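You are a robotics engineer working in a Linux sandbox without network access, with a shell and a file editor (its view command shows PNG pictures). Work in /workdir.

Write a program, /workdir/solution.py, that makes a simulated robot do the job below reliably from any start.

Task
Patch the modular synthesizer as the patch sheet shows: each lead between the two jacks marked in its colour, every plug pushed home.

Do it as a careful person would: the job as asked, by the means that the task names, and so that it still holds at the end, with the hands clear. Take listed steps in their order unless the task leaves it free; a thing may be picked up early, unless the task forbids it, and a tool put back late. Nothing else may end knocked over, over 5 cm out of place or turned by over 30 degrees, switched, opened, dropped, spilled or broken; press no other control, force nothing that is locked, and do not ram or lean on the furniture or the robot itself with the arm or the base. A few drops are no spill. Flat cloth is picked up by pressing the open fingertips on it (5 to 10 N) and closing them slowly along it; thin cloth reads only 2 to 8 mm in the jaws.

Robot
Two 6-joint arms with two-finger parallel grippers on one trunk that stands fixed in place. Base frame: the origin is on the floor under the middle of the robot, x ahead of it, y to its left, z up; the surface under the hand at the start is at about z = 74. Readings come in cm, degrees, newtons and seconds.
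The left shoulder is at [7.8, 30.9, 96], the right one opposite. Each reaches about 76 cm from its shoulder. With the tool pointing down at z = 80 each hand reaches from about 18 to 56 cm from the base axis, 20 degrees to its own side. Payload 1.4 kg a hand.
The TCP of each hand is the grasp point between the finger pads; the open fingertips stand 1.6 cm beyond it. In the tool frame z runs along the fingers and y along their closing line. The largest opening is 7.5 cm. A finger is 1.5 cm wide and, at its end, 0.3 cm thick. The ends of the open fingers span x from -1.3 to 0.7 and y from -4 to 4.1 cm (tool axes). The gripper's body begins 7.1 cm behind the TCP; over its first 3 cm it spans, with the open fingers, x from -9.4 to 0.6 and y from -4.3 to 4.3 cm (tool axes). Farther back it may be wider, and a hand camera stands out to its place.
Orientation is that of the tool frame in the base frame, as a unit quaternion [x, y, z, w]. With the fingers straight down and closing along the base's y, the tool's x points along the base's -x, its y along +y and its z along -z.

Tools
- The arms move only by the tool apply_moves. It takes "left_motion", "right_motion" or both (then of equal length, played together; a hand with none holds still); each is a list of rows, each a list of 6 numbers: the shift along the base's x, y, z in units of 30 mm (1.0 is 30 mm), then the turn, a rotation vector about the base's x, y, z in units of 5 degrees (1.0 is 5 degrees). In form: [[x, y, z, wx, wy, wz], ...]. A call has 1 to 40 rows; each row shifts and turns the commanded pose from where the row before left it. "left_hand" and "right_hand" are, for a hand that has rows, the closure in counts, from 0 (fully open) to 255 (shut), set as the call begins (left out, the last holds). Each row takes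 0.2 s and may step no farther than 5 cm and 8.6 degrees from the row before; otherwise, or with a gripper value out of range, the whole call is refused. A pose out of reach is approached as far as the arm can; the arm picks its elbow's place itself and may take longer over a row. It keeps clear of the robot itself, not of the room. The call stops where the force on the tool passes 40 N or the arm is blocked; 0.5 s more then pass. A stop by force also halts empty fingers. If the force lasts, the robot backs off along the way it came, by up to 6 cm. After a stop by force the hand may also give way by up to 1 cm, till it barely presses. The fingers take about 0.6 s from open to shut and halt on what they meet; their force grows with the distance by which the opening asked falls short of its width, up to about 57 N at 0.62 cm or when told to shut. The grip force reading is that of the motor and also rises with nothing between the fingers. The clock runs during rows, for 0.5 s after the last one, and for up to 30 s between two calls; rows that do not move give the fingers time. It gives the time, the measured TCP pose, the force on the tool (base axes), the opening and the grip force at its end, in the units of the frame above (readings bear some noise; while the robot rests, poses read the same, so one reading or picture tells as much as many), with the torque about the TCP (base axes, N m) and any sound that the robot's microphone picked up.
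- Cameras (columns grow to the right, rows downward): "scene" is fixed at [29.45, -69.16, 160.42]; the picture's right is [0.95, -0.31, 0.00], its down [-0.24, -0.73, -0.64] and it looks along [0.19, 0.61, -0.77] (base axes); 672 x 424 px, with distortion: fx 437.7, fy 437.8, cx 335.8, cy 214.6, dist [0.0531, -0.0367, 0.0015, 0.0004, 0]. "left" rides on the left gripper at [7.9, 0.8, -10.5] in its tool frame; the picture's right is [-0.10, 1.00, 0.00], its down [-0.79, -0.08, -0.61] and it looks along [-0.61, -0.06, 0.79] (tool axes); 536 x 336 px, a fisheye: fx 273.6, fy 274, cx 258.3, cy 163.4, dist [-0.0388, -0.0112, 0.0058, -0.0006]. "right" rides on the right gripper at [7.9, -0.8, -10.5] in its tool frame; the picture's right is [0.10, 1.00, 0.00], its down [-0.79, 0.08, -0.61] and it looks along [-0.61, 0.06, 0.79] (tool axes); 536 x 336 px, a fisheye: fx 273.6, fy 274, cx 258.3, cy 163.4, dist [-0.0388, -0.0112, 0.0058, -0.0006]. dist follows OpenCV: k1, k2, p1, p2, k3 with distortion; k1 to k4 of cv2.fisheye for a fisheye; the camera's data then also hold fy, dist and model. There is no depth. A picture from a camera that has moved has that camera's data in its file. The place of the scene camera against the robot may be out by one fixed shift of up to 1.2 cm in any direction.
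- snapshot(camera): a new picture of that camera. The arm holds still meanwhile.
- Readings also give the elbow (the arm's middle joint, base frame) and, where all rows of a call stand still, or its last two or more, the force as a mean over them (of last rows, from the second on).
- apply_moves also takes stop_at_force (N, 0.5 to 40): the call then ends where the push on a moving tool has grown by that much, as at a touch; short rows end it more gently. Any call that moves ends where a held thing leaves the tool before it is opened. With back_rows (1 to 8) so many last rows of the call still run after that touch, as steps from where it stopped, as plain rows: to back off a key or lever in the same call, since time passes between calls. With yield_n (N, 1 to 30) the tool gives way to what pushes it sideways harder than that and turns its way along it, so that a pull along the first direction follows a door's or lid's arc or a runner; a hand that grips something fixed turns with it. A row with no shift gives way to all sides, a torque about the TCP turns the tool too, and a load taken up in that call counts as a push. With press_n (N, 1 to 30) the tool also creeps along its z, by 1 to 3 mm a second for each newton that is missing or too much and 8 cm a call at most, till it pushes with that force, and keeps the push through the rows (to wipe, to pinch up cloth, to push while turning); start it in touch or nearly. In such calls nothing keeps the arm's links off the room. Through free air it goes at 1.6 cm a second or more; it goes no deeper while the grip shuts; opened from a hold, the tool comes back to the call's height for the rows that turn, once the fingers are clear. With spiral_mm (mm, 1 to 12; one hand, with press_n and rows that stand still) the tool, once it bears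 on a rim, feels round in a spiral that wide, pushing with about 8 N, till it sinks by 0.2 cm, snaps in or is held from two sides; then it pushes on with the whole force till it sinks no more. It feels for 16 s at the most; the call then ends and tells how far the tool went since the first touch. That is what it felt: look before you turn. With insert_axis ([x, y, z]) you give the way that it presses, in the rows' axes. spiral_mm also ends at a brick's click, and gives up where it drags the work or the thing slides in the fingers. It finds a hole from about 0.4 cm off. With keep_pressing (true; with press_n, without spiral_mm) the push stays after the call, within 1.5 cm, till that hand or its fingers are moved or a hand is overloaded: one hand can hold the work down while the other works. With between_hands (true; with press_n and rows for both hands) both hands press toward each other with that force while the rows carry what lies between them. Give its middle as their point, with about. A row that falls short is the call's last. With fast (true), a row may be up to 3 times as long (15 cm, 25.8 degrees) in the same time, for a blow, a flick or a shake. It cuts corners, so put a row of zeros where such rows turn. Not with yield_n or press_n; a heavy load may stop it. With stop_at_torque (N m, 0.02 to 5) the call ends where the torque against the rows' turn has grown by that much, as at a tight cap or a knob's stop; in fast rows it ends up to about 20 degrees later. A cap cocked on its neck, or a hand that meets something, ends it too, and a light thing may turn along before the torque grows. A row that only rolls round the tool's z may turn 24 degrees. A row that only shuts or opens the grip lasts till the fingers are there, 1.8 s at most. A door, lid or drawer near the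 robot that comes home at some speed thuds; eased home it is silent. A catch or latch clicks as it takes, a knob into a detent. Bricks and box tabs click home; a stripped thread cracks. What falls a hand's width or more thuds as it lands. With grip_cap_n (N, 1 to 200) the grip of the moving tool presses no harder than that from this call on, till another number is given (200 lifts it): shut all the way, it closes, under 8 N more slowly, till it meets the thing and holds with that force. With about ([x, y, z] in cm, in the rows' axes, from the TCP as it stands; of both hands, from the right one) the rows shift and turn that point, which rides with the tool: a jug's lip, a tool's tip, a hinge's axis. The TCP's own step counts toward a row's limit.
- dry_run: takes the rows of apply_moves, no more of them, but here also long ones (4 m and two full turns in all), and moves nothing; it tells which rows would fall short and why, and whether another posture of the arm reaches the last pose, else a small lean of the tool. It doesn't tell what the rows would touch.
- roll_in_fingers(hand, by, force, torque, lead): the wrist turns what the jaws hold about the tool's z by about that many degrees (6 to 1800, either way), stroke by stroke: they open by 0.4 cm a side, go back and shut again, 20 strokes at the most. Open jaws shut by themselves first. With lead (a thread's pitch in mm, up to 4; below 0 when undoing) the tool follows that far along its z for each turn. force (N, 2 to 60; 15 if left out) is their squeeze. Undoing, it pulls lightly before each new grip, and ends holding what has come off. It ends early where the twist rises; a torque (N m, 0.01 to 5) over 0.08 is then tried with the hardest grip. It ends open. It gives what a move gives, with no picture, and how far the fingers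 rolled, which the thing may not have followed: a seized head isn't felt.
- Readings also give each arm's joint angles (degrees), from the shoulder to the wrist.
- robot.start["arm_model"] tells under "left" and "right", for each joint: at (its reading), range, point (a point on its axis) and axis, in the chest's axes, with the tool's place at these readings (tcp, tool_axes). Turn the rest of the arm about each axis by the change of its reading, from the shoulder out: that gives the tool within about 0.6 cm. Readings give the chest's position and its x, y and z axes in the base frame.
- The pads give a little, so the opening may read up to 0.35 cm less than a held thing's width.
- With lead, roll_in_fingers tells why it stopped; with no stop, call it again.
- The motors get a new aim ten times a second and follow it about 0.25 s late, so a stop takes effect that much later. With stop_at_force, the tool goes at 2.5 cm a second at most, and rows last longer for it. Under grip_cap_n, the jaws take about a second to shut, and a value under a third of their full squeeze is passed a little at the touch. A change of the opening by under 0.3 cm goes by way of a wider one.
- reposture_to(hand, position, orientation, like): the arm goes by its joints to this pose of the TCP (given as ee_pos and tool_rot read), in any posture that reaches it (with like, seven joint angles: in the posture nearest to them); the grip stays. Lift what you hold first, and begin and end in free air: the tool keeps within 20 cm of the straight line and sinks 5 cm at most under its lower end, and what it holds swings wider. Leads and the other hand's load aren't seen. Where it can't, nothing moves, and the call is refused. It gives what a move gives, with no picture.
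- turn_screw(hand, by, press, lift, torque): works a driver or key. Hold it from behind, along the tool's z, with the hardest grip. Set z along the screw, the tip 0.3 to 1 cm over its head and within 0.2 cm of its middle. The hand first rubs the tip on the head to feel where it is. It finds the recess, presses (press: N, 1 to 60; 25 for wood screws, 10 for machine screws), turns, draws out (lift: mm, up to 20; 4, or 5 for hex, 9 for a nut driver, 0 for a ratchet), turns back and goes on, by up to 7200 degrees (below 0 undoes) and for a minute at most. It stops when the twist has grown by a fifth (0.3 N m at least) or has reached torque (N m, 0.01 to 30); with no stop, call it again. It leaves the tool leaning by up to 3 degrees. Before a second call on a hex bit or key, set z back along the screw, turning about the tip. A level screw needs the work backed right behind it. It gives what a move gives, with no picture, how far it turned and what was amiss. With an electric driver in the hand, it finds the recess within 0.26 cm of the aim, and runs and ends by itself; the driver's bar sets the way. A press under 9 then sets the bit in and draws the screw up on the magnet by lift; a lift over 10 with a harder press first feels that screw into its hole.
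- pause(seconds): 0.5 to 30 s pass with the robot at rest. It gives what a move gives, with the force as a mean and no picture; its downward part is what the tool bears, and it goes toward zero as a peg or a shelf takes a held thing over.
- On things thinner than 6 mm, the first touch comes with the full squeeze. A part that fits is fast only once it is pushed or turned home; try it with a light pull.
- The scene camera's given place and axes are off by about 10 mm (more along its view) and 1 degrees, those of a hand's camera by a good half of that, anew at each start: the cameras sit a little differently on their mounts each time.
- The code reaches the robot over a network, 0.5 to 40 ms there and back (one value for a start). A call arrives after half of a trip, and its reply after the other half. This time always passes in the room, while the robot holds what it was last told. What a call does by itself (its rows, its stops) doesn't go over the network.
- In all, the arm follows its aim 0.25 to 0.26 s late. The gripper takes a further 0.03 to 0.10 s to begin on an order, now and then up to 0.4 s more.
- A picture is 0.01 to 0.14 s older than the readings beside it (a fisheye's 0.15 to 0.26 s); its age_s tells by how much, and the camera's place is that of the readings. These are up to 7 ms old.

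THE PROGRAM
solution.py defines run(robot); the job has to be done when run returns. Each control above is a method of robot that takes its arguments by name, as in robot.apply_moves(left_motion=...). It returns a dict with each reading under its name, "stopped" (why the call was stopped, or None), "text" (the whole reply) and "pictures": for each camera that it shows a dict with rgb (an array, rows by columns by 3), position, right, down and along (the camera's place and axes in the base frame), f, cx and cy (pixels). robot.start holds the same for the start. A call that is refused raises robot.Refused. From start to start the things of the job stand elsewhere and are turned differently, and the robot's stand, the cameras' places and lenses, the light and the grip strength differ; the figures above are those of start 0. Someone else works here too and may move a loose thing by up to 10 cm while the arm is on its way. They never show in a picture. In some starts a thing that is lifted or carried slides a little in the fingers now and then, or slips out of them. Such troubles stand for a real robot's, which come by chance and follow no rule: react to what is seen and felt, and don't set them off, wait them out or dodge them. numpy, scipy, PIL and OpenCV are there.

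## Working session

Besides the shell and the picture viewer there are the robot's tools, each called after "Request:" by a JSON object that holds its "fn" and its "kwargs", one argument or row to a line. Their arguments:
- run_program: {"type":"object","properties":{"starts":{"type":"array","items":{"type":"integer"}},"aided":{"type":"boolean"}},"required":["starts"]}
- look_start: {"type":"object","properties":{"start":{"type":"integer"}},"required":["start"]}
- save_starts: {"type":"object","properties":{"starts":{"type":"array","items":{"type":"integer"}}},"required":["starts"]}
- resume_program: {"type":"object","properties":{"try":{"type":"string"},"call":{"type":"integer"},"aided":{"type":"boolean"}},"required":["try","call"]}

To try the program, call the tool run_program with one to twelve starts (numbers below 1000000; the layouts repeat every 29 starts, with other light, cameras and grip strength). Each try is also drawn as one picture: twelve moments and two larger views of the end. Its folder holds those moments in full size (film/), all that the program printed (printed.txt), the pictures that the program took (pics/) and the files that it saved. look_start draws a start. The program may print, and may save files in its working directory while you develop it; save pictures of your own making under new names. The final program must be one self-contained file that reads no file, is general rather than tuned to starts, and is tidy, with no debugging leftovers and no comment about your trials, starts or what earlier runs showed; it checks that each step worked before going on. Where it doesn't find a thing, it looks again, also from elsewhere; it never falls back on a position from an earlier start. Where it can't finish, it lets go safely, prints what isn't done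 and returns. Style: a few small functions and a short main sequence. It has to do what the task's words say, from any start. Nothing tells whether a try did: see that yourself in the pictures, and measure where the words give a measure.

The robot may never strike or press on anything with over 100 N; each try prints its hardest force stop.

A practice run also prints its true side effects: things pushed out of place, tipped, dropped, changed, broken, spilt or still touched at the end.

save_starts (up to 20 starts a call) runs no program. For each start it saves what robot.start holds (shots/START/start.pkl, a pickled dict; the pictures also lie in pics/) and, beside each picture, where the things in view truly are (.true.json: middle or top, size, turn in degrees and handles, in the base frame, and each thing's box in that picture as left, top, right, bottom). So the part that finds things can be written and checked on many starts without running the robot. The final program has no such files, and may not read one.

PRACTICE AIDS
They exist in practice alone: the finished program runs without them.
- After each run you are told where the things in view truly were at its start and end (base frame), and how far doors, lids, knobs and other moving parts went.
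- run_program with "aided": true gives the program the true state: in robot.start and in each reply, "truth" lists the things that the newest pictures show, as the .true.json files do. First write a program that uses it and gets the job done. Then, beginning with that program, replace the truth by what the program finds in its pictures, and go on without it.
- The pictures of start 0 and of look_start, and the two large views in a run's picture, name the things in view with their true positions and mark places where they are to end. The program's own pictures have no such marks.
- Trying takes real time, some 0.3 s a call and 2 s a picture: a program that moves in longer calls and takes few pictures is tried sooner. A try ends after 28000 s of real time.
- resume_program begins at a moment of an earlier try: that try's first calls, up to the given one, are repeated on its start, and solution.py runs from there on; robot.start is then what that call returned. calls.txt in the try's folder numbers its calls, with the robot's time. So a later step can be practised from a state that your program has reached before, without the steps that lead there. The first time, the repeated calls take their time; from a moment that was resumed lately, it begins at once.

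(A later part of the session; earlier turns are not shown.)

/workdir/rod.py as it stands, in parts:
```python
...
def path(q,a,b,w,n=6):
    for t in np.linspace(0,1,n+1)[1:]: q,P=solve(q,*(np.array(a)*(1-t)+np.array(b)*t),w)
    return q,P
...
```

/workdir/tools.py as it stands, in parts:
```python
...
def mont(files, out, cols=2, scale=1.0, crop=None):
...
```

View /workdir/runs/034_start301/film.png

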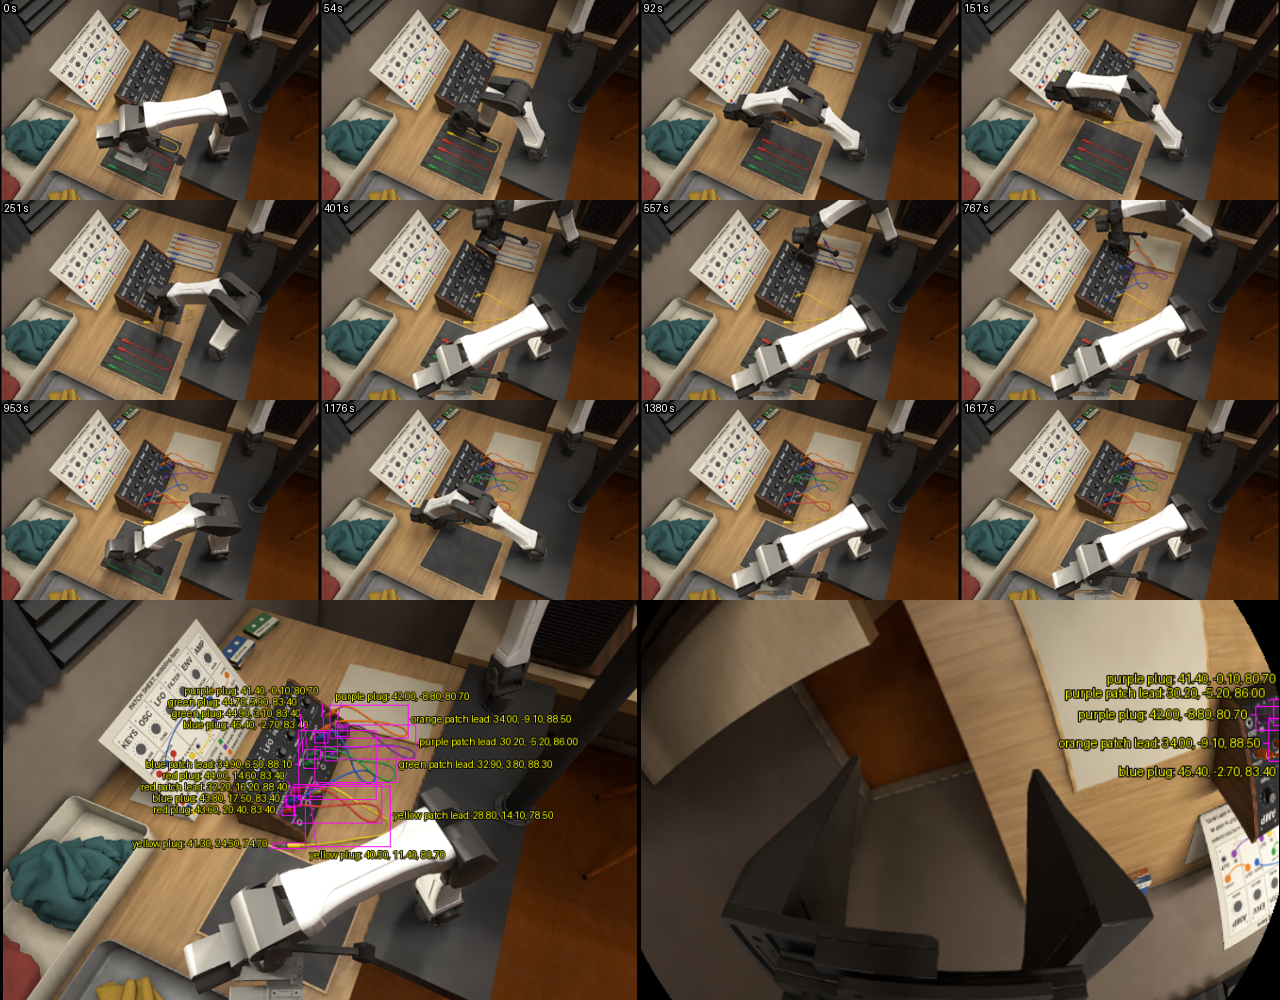

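```bash
cd /workdir && cat > pm.py <<'E'
"""pm.py run from to [cols] [scale] : montage of pics by call number"""
import sys,glob,os
from tools import mont
d,a,b=sys.argv[1],int(sys.argv[2]),int(sys.argv[3])
fs=[f for f in sorted(glob.glob(d+'/pics/*.png')) if a<=int(os.path.basename(f).split('_')[0])<=b]
print([os.path.basename(f)[:-4] for f in fs])
mont(fs,'tmp/m.png',int(sys.argv[4]) if len(sys.argv)>4 else 3,float(sys.argv[5]) if len(sys.argv)>5 else 1)
E
python3 pm.py runs/034_start301 44 85 3 0.9; sed -n 40,90p runs/034_start301/calls.txt | tr '\n' ';'
```

```text
['054_left', '057_left', '059_left', '072_left', '076_right', '080_left', '083_left', '085_left']
40 87.1 s apply_moves;41 87.1 s snapshot;42 91.9 s apply_moves;43 91.9 s snapshot;44 94.0 s apply_moves;45 94.0 s snapshot;46 96.8 s apply_moves;47 98.5 s apply_moves;48 100.5 s apply_moves;49 102.4 s apply_moves;50 103.9 s apply_moves;51 105.4 s apply_moves;52 108.7 s apply_moves;53 109.4 s reposture_to;54 112.1 s apply_moves;55 112.1 s snapshot;56 116.5 s apply_moves;57 121.6 s apply_moves;58 121.6 s snapshot;59 126.7 s apply_moves;60 129.1 s apply_moves;61 129.1 s snapshot;62 133.9 s apply_moves;63 133.9 s snapshot;64 136.0 s apply_moves;65 136.0 s snapshot;66 138.9 s apply_moves;67 140.6 s apply_moves;68 142.5 s apply_moves;69 144.4 s apply_moves;70 145.9 s apply_moves;71 147.4 s apply_moves;72 150.7 s apply_moves;73 151.4 s reposture_to;74 153.9 s apply_moves;75 153.9 s snapshot;76 158.0 s apply_moves;77 163.1 s apply_moves;78 163.1 s snapshot;79 168.3 s apply_moves;80 170.6 s apply_moves;81 170.6 s snapshot;82 175.5 s apply_moves;83 175.5 s snapshot;84 177.6 s apply_moves;85 177.6 s snapshot;86 180.4 s apply_moves;87 181.9 s apply_moves;88 183.7 s apply_moves;89 185.6 s apply_moves;90 187.1 s apply_moves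;
```

View /workdir/tmp/m.png

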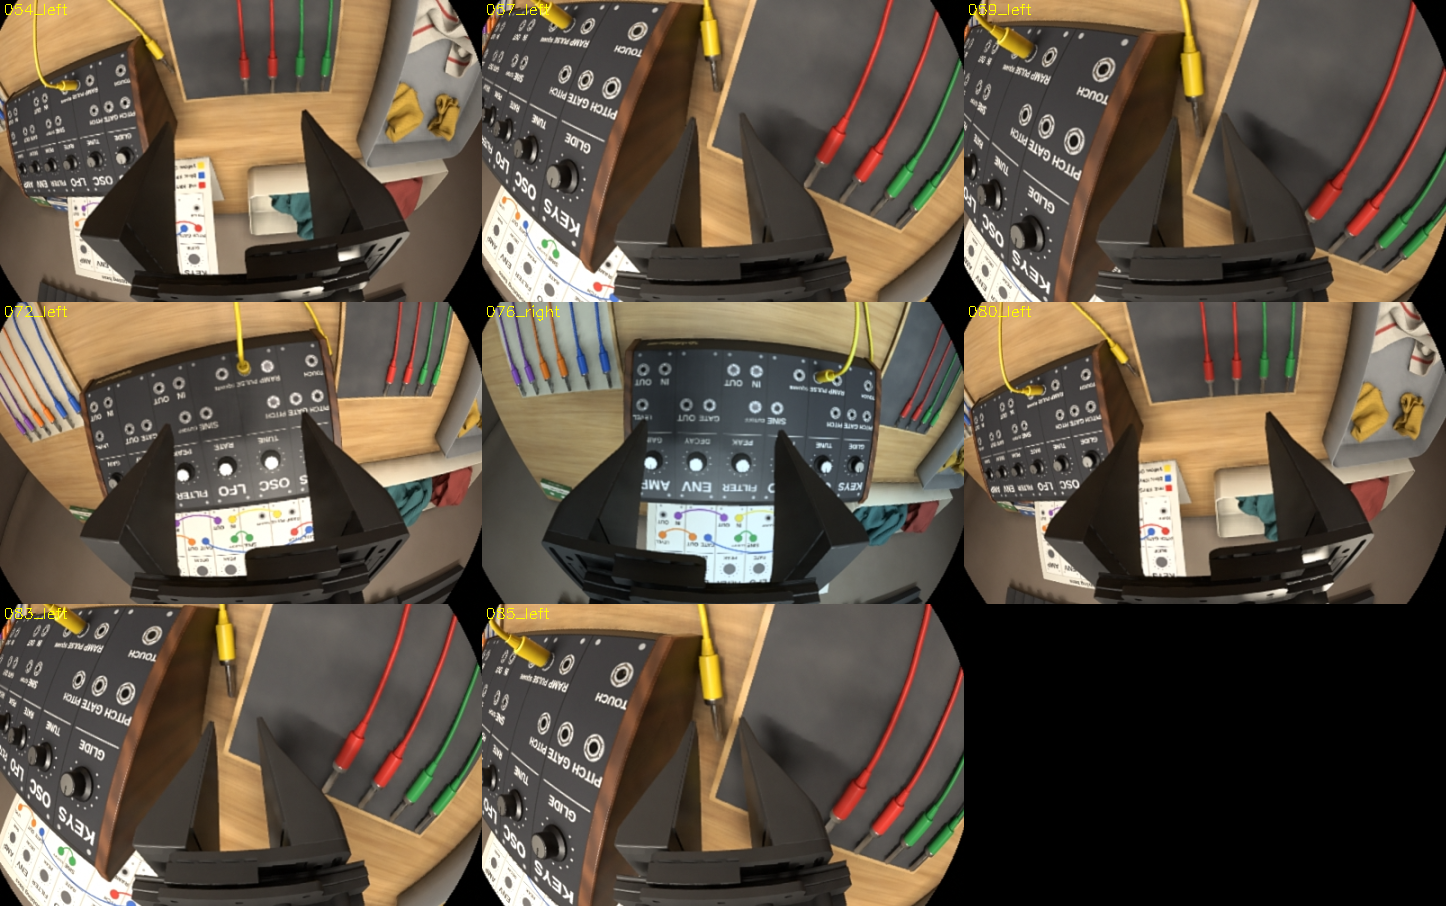

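View /workdir/runs/034_start308/film.png

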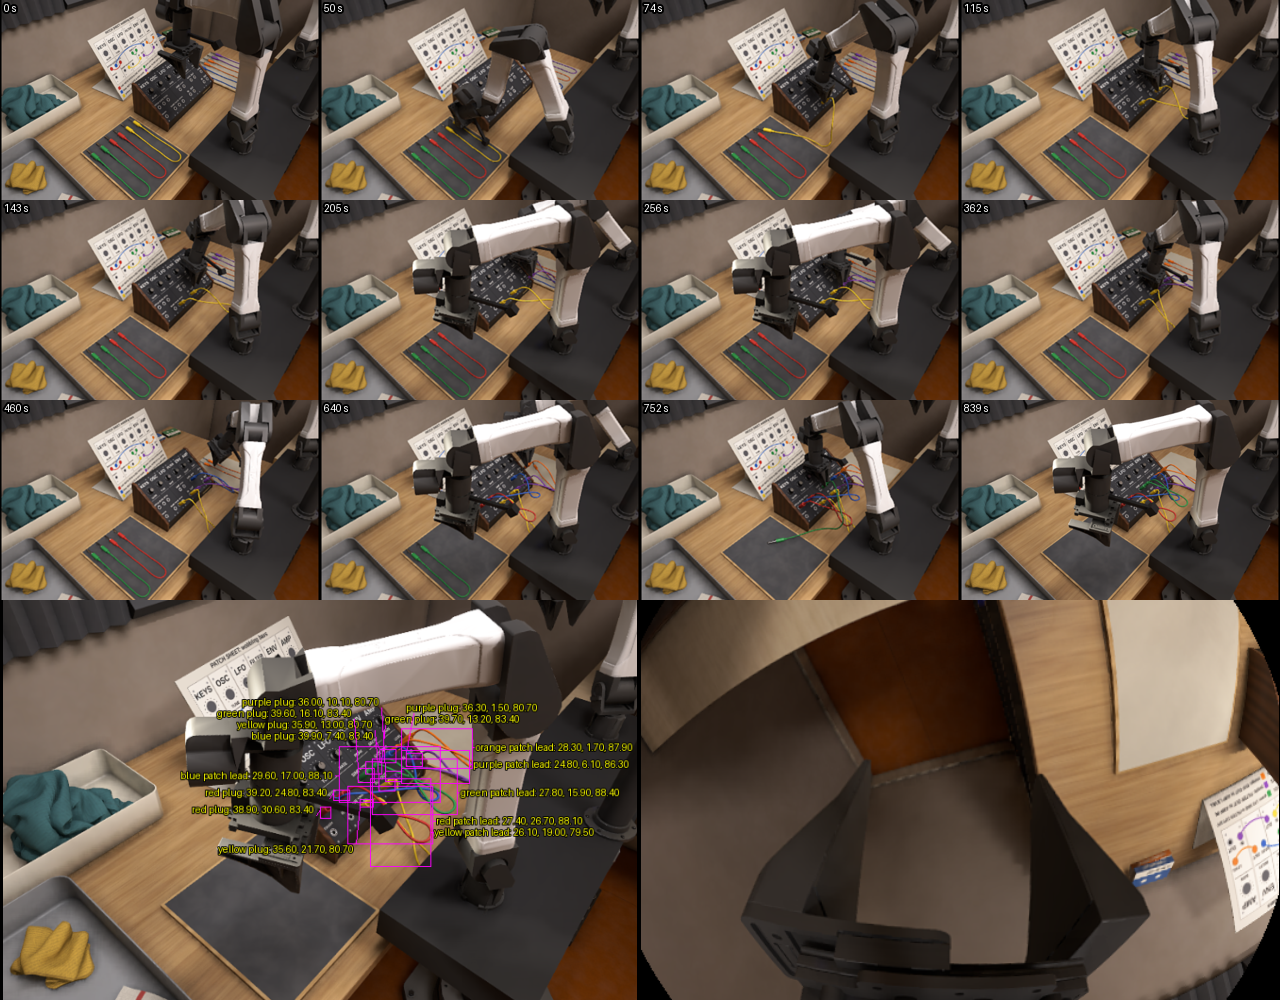

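View /workdir/runs/034_start307/film.png

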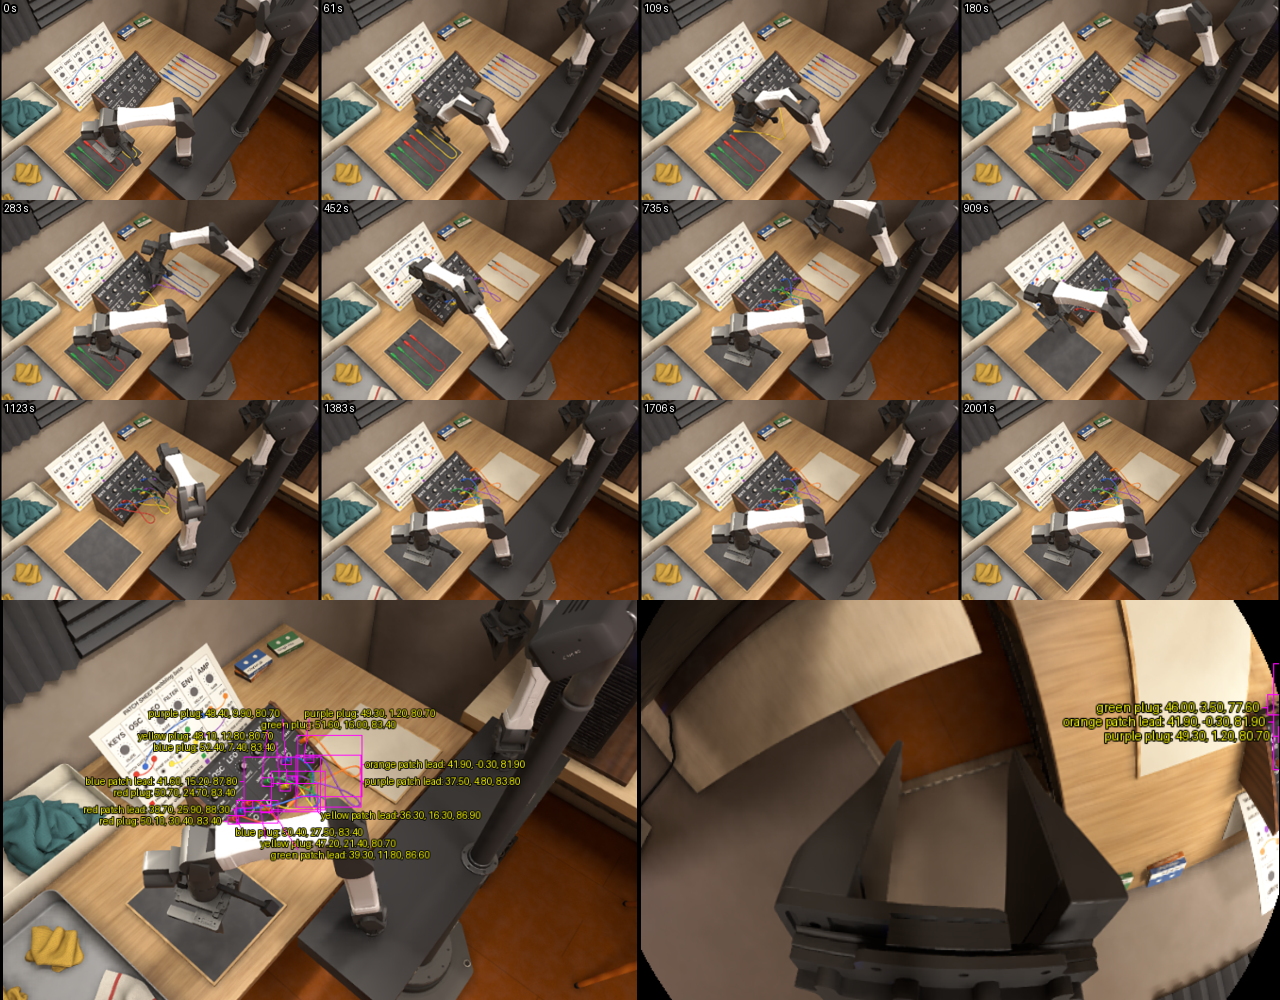

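```bash
cd /workdir && python3 - <<'E'
import glob,os
d='runs/034_start307'
calls=[l.split() for l in open(d+'/calls.txt')]
snaps=[c for c in calls if c[3]=='snapshot']
fs=sorted(glob.glob(d+'/pics/*.png'))[3:]
print(len(snaps),len(fs))
for s,f in zip(snaps,fs):
    if 560<float(s[1])<780 or 900<float(s[1])<1150: print(s[0],s[1],os.path.basename(f)[:-4],end=' | ')
E
```

```text
311 311
289 561.2 261_left | 301 582.5 263_left | 303 587.3 269_left | 305 589.6 271_left | 310 603.5 275_left | 312 607.0 290_left | 319 616.2 292_left | 323 626.2 294_left | 335 648.0 300_left | 337 652.2 302_left | 339 654.9 306_left | 346 672.7 319_left | 348 676.0 321_left | 351 680.3 323_left | 360 695.4 328_left | 362 698.3 330_left | 364 702.8 333_left | 366 706.0 345_left | 368 709.9 347_left | 370 715.8 349_left | 372 720.2 355_left | 375 728.5 357_left | 377 731.7 364_left | 383 744.6 369_left | 385 747.5 381_left | 387 752.1 383_left | 389 755.1 385_left | 391 760.1 393_left | 393 766.1 395_left | 395 770.6 398_left | 398 778.6 408_left | 455 901.6 462_left | 457 904.5 464_left | 459 909.1 467_left | 461 912.1 469_left | 463 917.0 472_right | 465 922.8 474_right | 467 927.3 480_left | 470 935.2 483_left | 472 938.4 485_left | 475 946.1 487_left | 477 949.3 490_left | 479 954.3 492_left | 482 963.6 494_left | 484 966.1 497_right | 491 984.1 499_right | 493 987.3 502_left | 500 996.4 507_left | 510 1017.8 509_left | 512 1020.7 512_left | 514 1025.2 514_left | 516 1028.3 516_left | 518 1033.4 518_left | 520 1038.8 520_left | 522 1042.9 523_right | 525 1050.4 525_right | 529 1063.8 528_left | 531 1066.0 530_left | 537 1083.7 532_left | 547 1108.9 536_right | 549 1111.7 538_right | 551 1116.0 545_right | 553 1119.0 547_right | 555 1122.6 554_right | 557 1128.2 565_left | 559 1132.6 567_left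 | 562 1140.3 569_left | 564 1144.8 571_left | 566 1146.9 573_left | 
```

```bash
cd /workdir && python3 pm.py runs/034_start307 262 321 3 0.9; sed -n 296,348p runs/034_start307/calls.txt | sed 's/apply_moves/m/' | tr '\n' ';'
```

```text
['263_left', '269_left', '271_left', '275_left', '290_left', '292_left', '294_left', '300_left', '302_left', '306_left', '319_left', '321_left']
296 573.7 s m;297 575.0 s m;298 576.5 s m;299 579.2 s m;300 582.5 s m;301 582.5 s snapshot;302 587.3 s m;303 587.3 s snapshot;304 589.6 s m;305 589.6 s snapshot;306 592.3 s m;307 593.6 s m;308 595.1 s m;309 603.5 s m;310 603.5 s snapshot;311 607.0 s m;312 607.0 s snapshot;313 609.8 s m;314 610.9 s m;315 612.0 s m;316 613.1 s m;317 614.2 s m;318 616.2 s m;319 616.2 s snapshot;320 620.7 s m;321 623.4 s m;322 626.2 s m;323 626.2 s snapshot;324 629.1 s m;325 630.6 s m;326 633.4 s m;327 634.9 s m;328 636.6 s m;329 637.9 s m;330 639.2 s m;331 640.8 s m;332 642.3 s m;333 645.0 s m;334 647.9 s m;335 648.0 s snapshot;336 652.1 s m;337 652.2 s snapshot;338 654.9 s m;339 654.9 s snapshot;340 658.3 s m;341 659.8 s m;342 661.5 s m;343 663.6 s m;344 665.1 s m;345 672.7 s m;346 672.7 s snapshot;347 676.0 s m;348 676.0 s snapshot;
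```

View /workdir/tmp/m.png

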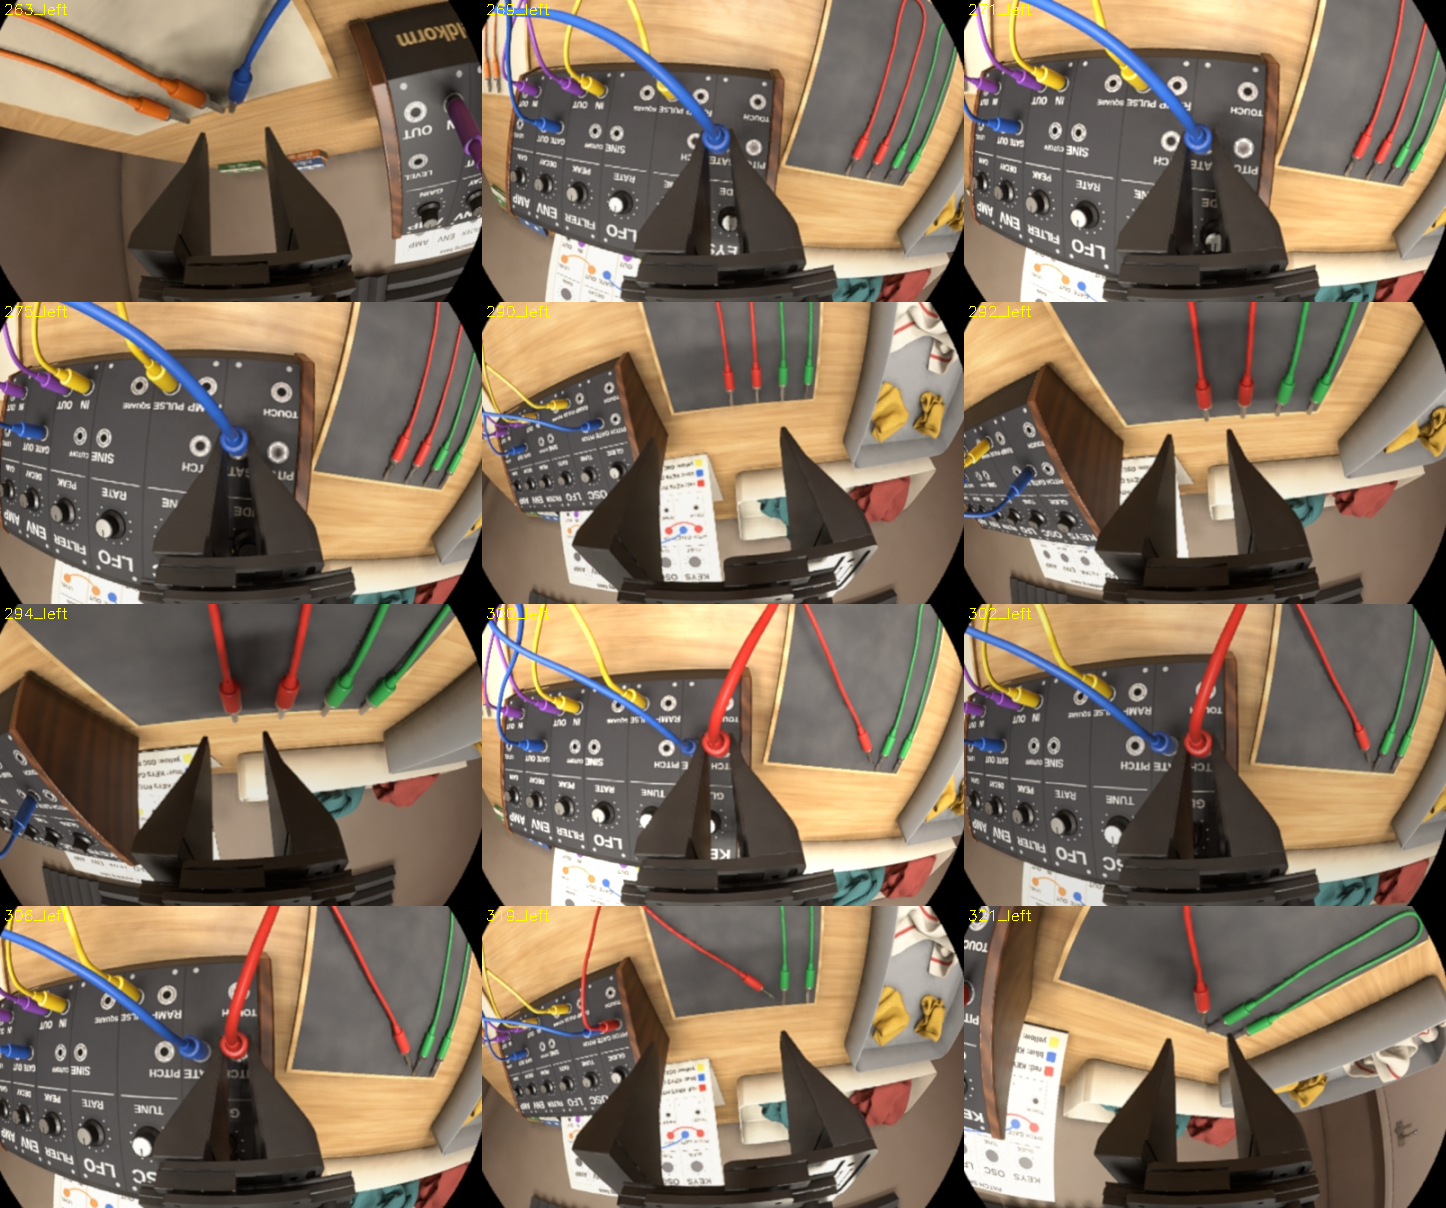

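```bash
cd /workdir && cat > pm.py <<'E'
"""pm.py run from to [cols] [scale] : montage of a final-build run's pics by call number"""
import sys,glob,os,cv2
from tools import mont
d,a,b=sys.argv[1],int(sys.argv[2]),int(sys.argv[3])
calls=[l.split() for l in open(d+'/calls.txt')]
snaps=[c for c in calls if c[3]=='snapshot']
fs=sorted(glob.glob(d+'/pics/*.png'),key=lambda f:int(os.path.basename(f).split('_')[0]))[3:]
ims=[]
for s,f in zip(snaps,fs):
    if a<=int(s[0])<=b:
        im=cv2.imread(f); cv2.putText(im,f'{s[0]} {s[1]}s {os.path.basename(f)[:-4]}',(3,14),0,0.5,(0,255,255),1); ims.append(im)
mont(ims,'tmp/m.png',int(sys.argv[4]) if len(sys.argv)>4 else 3,float(sys.argv[5]) if len(sys.argv)>5 else 1)
print('; '.join(f"{c[0]} {c[1]} {c[3][:4]}" for c in calls[a-1:b]))
E
python3 pm.py runs/034_start307 300 362 3 0.9
```

```text
300 582.5 appl; 301 582.5 snap; 302 587.3 appl; 303 587.3 snap; 304 589.6 appl; 305 589.6 snap; 306 592.3 appl; 307 593.6 appl; 308 595.1 appl; 309 603.5 appl; 310 603.5 snap; 311 607.0 appl; 312 607.0 snap; 313 609.8 appl; 314 610.9 appl; 315 612.0 appl; 316 613.1 appl; 317 614.2 appl; 318 616.2 appl; 319 616.2 snap; 320 620.7 appl; 321 623.4 appl; 322 626.2 appl; 323 626.2 snap; 324 629.1 appl; 325 630.6 appl; 326 633.4 appl; 327 634.9 appl; 328 636.6 appl; 329 637.9 appl; 330 639.2 appl; 331 640.8 appl; 332 642.3 appl; 333 645.0 appl; 334 647.9 appl; 335 648.0 snap; 336 652.1 appl; 337 652.2 snap; 338 654.9 appl; 339 654.9 snap; 340 658.3 appl; 341 659.8 appl; 342 661.5 appl; 343 663.6 appl; 344 665.1 appl; 345 672.7 appl; 346 672.7 snap; 347 676.0 appl; 348 676.0 snap; 349 678.5 appl; 350 680.3 appl; 351 680.3 snap; 352 683.1 appl; 353 684.7 appl; 354 686.8 appl; 355 688.3 appl; 356 689.8 appl; 357 692.3 appl; 358 693.1 repo; 359 695.4 appl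; 360 695.4 snap; 361 698.3 appl; 362 698.3 snap
```

View /workdir/tmp/m.png

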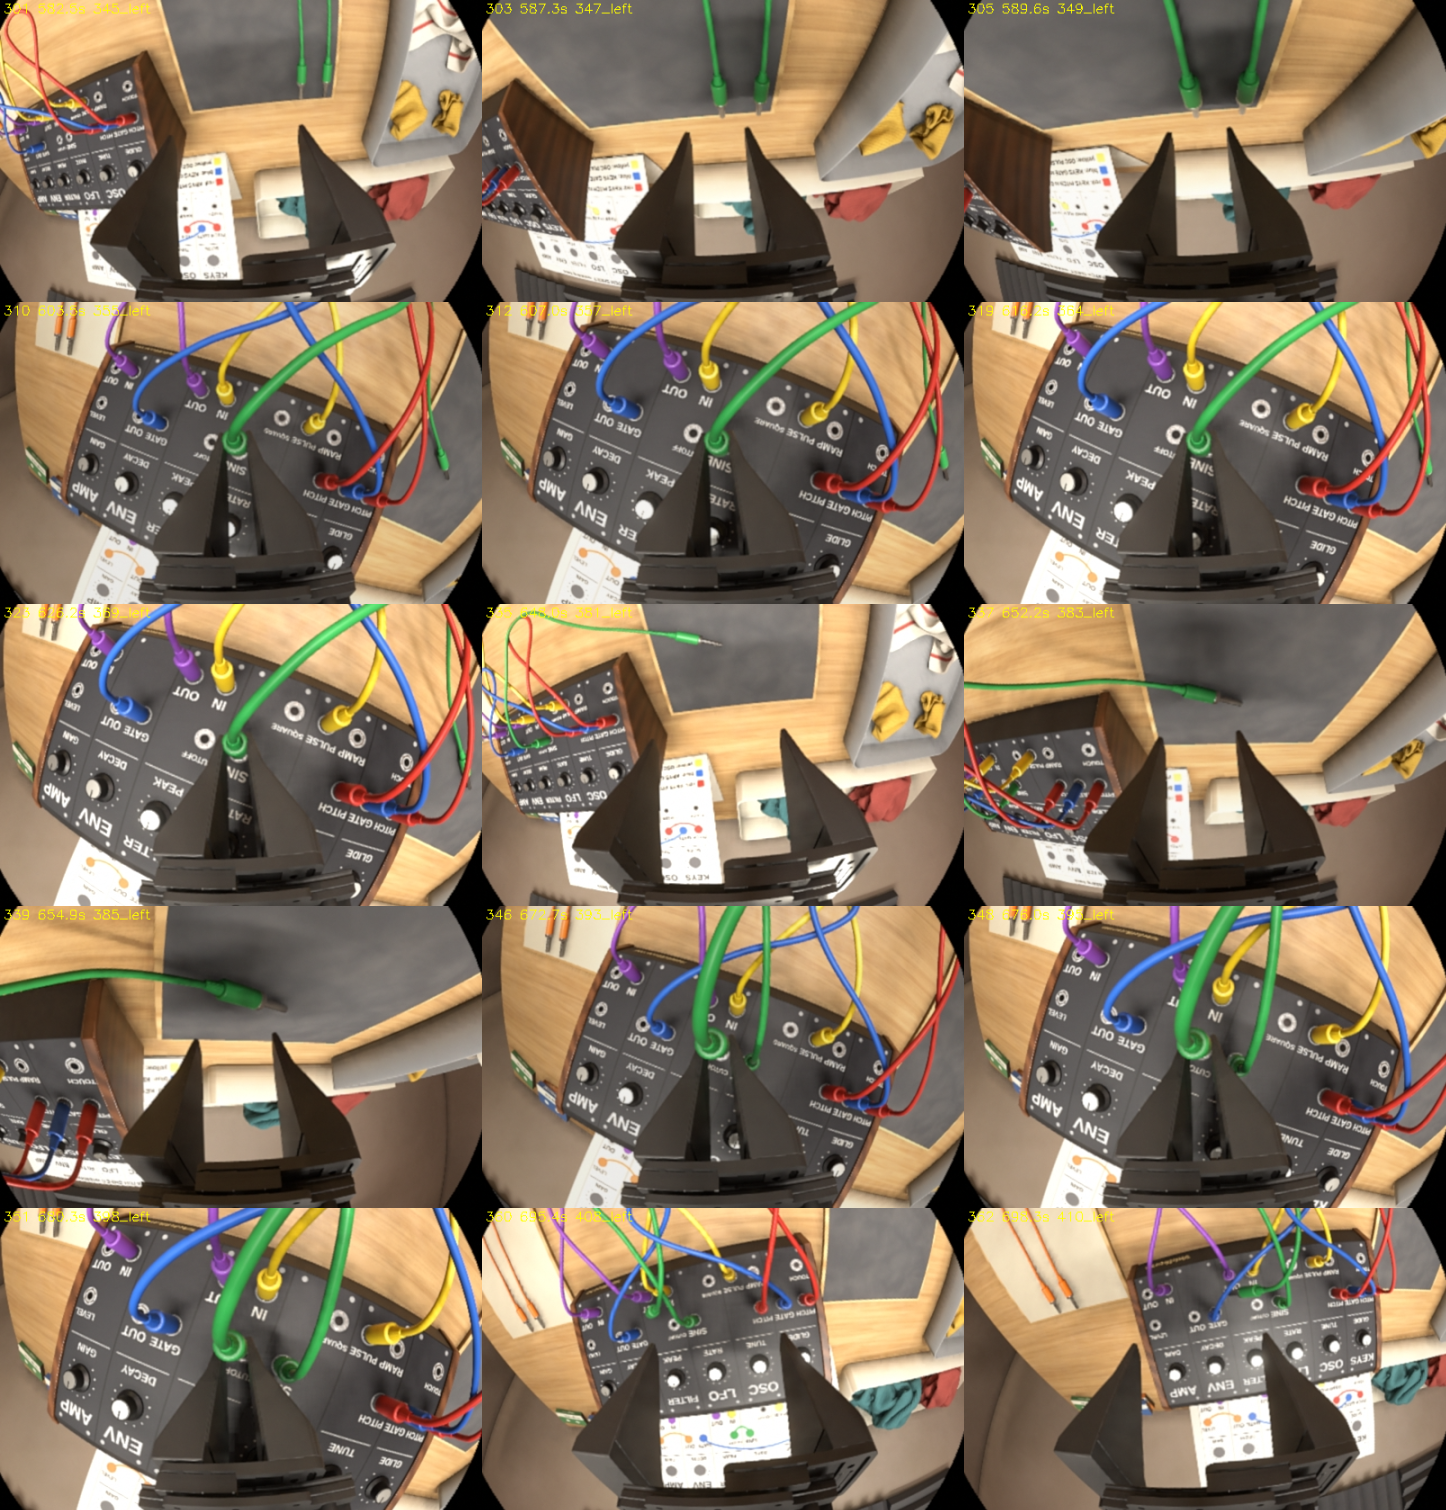

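```bash
cd /workdir && python3 - <<'E'
from tools import mont
d='runs/034_start307/pics/'
mont([d+f'{n}_left.png' for n in (355,364,369,393,395,398)],'tmp/z.png',3,3,(190,70,350,230))
E
python3 pm.py runs/034_start307 440 500 4 0.7
```

```text
440 867.3 snap; 441 871.7 appl; 442 871.7 snap; 443 875.4 appl; 444 879.9 appl; 445 879.9 snap; 446 883.2 appl; 447 883.2 snap; 448 888.0 appl; 449 893.5 appl; 450 893.5 snap; 451 895.4 appl; 452 897.9 appl; 453 898.6 repo; 454 901.6 appl; 455 901.6 snap; 456 904.5 appl; 457 904.5 snap; 458 909.1 appl; 459 909.1 snap; 460 912.1 appl; 461 912.1 snap; 462 916.9 appl; 463 917.0 snap; 464 922.8 appl; 465 922.8 snap; 466 927.3 appl; 467 927.3 snap; 468 930.8 appl; 469 935.1 appl; 470 935.2 snap; 471 938.4 appl; 472 938.4 snap; 473 943.8 appl; 474 946.1 appl; 475 946.1 snap; 476 949.2 appl; 477 949.3 snap; 478 954.2 appl; 479 954.3 snap; 480 958.7 appl; 481 963.6 appl; 482 963.6 snap; 483 966.1 appl; 484 966.1 snap; 485 969.0 appl; 486 970.5 appl; 487 972.3 appl; 488 974.4 appl; 489 975.9 appl; 490 984.1 appl; 491 984.1 snap; 492 987.3 appl; 493 987.3 snap; 494 990.0 appl; 495 991.3 appl; 496 992.4 appl; 497 993.6 appl; 498 994.7 appl; 499 996.4 appl; 500 996.4 snap
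```

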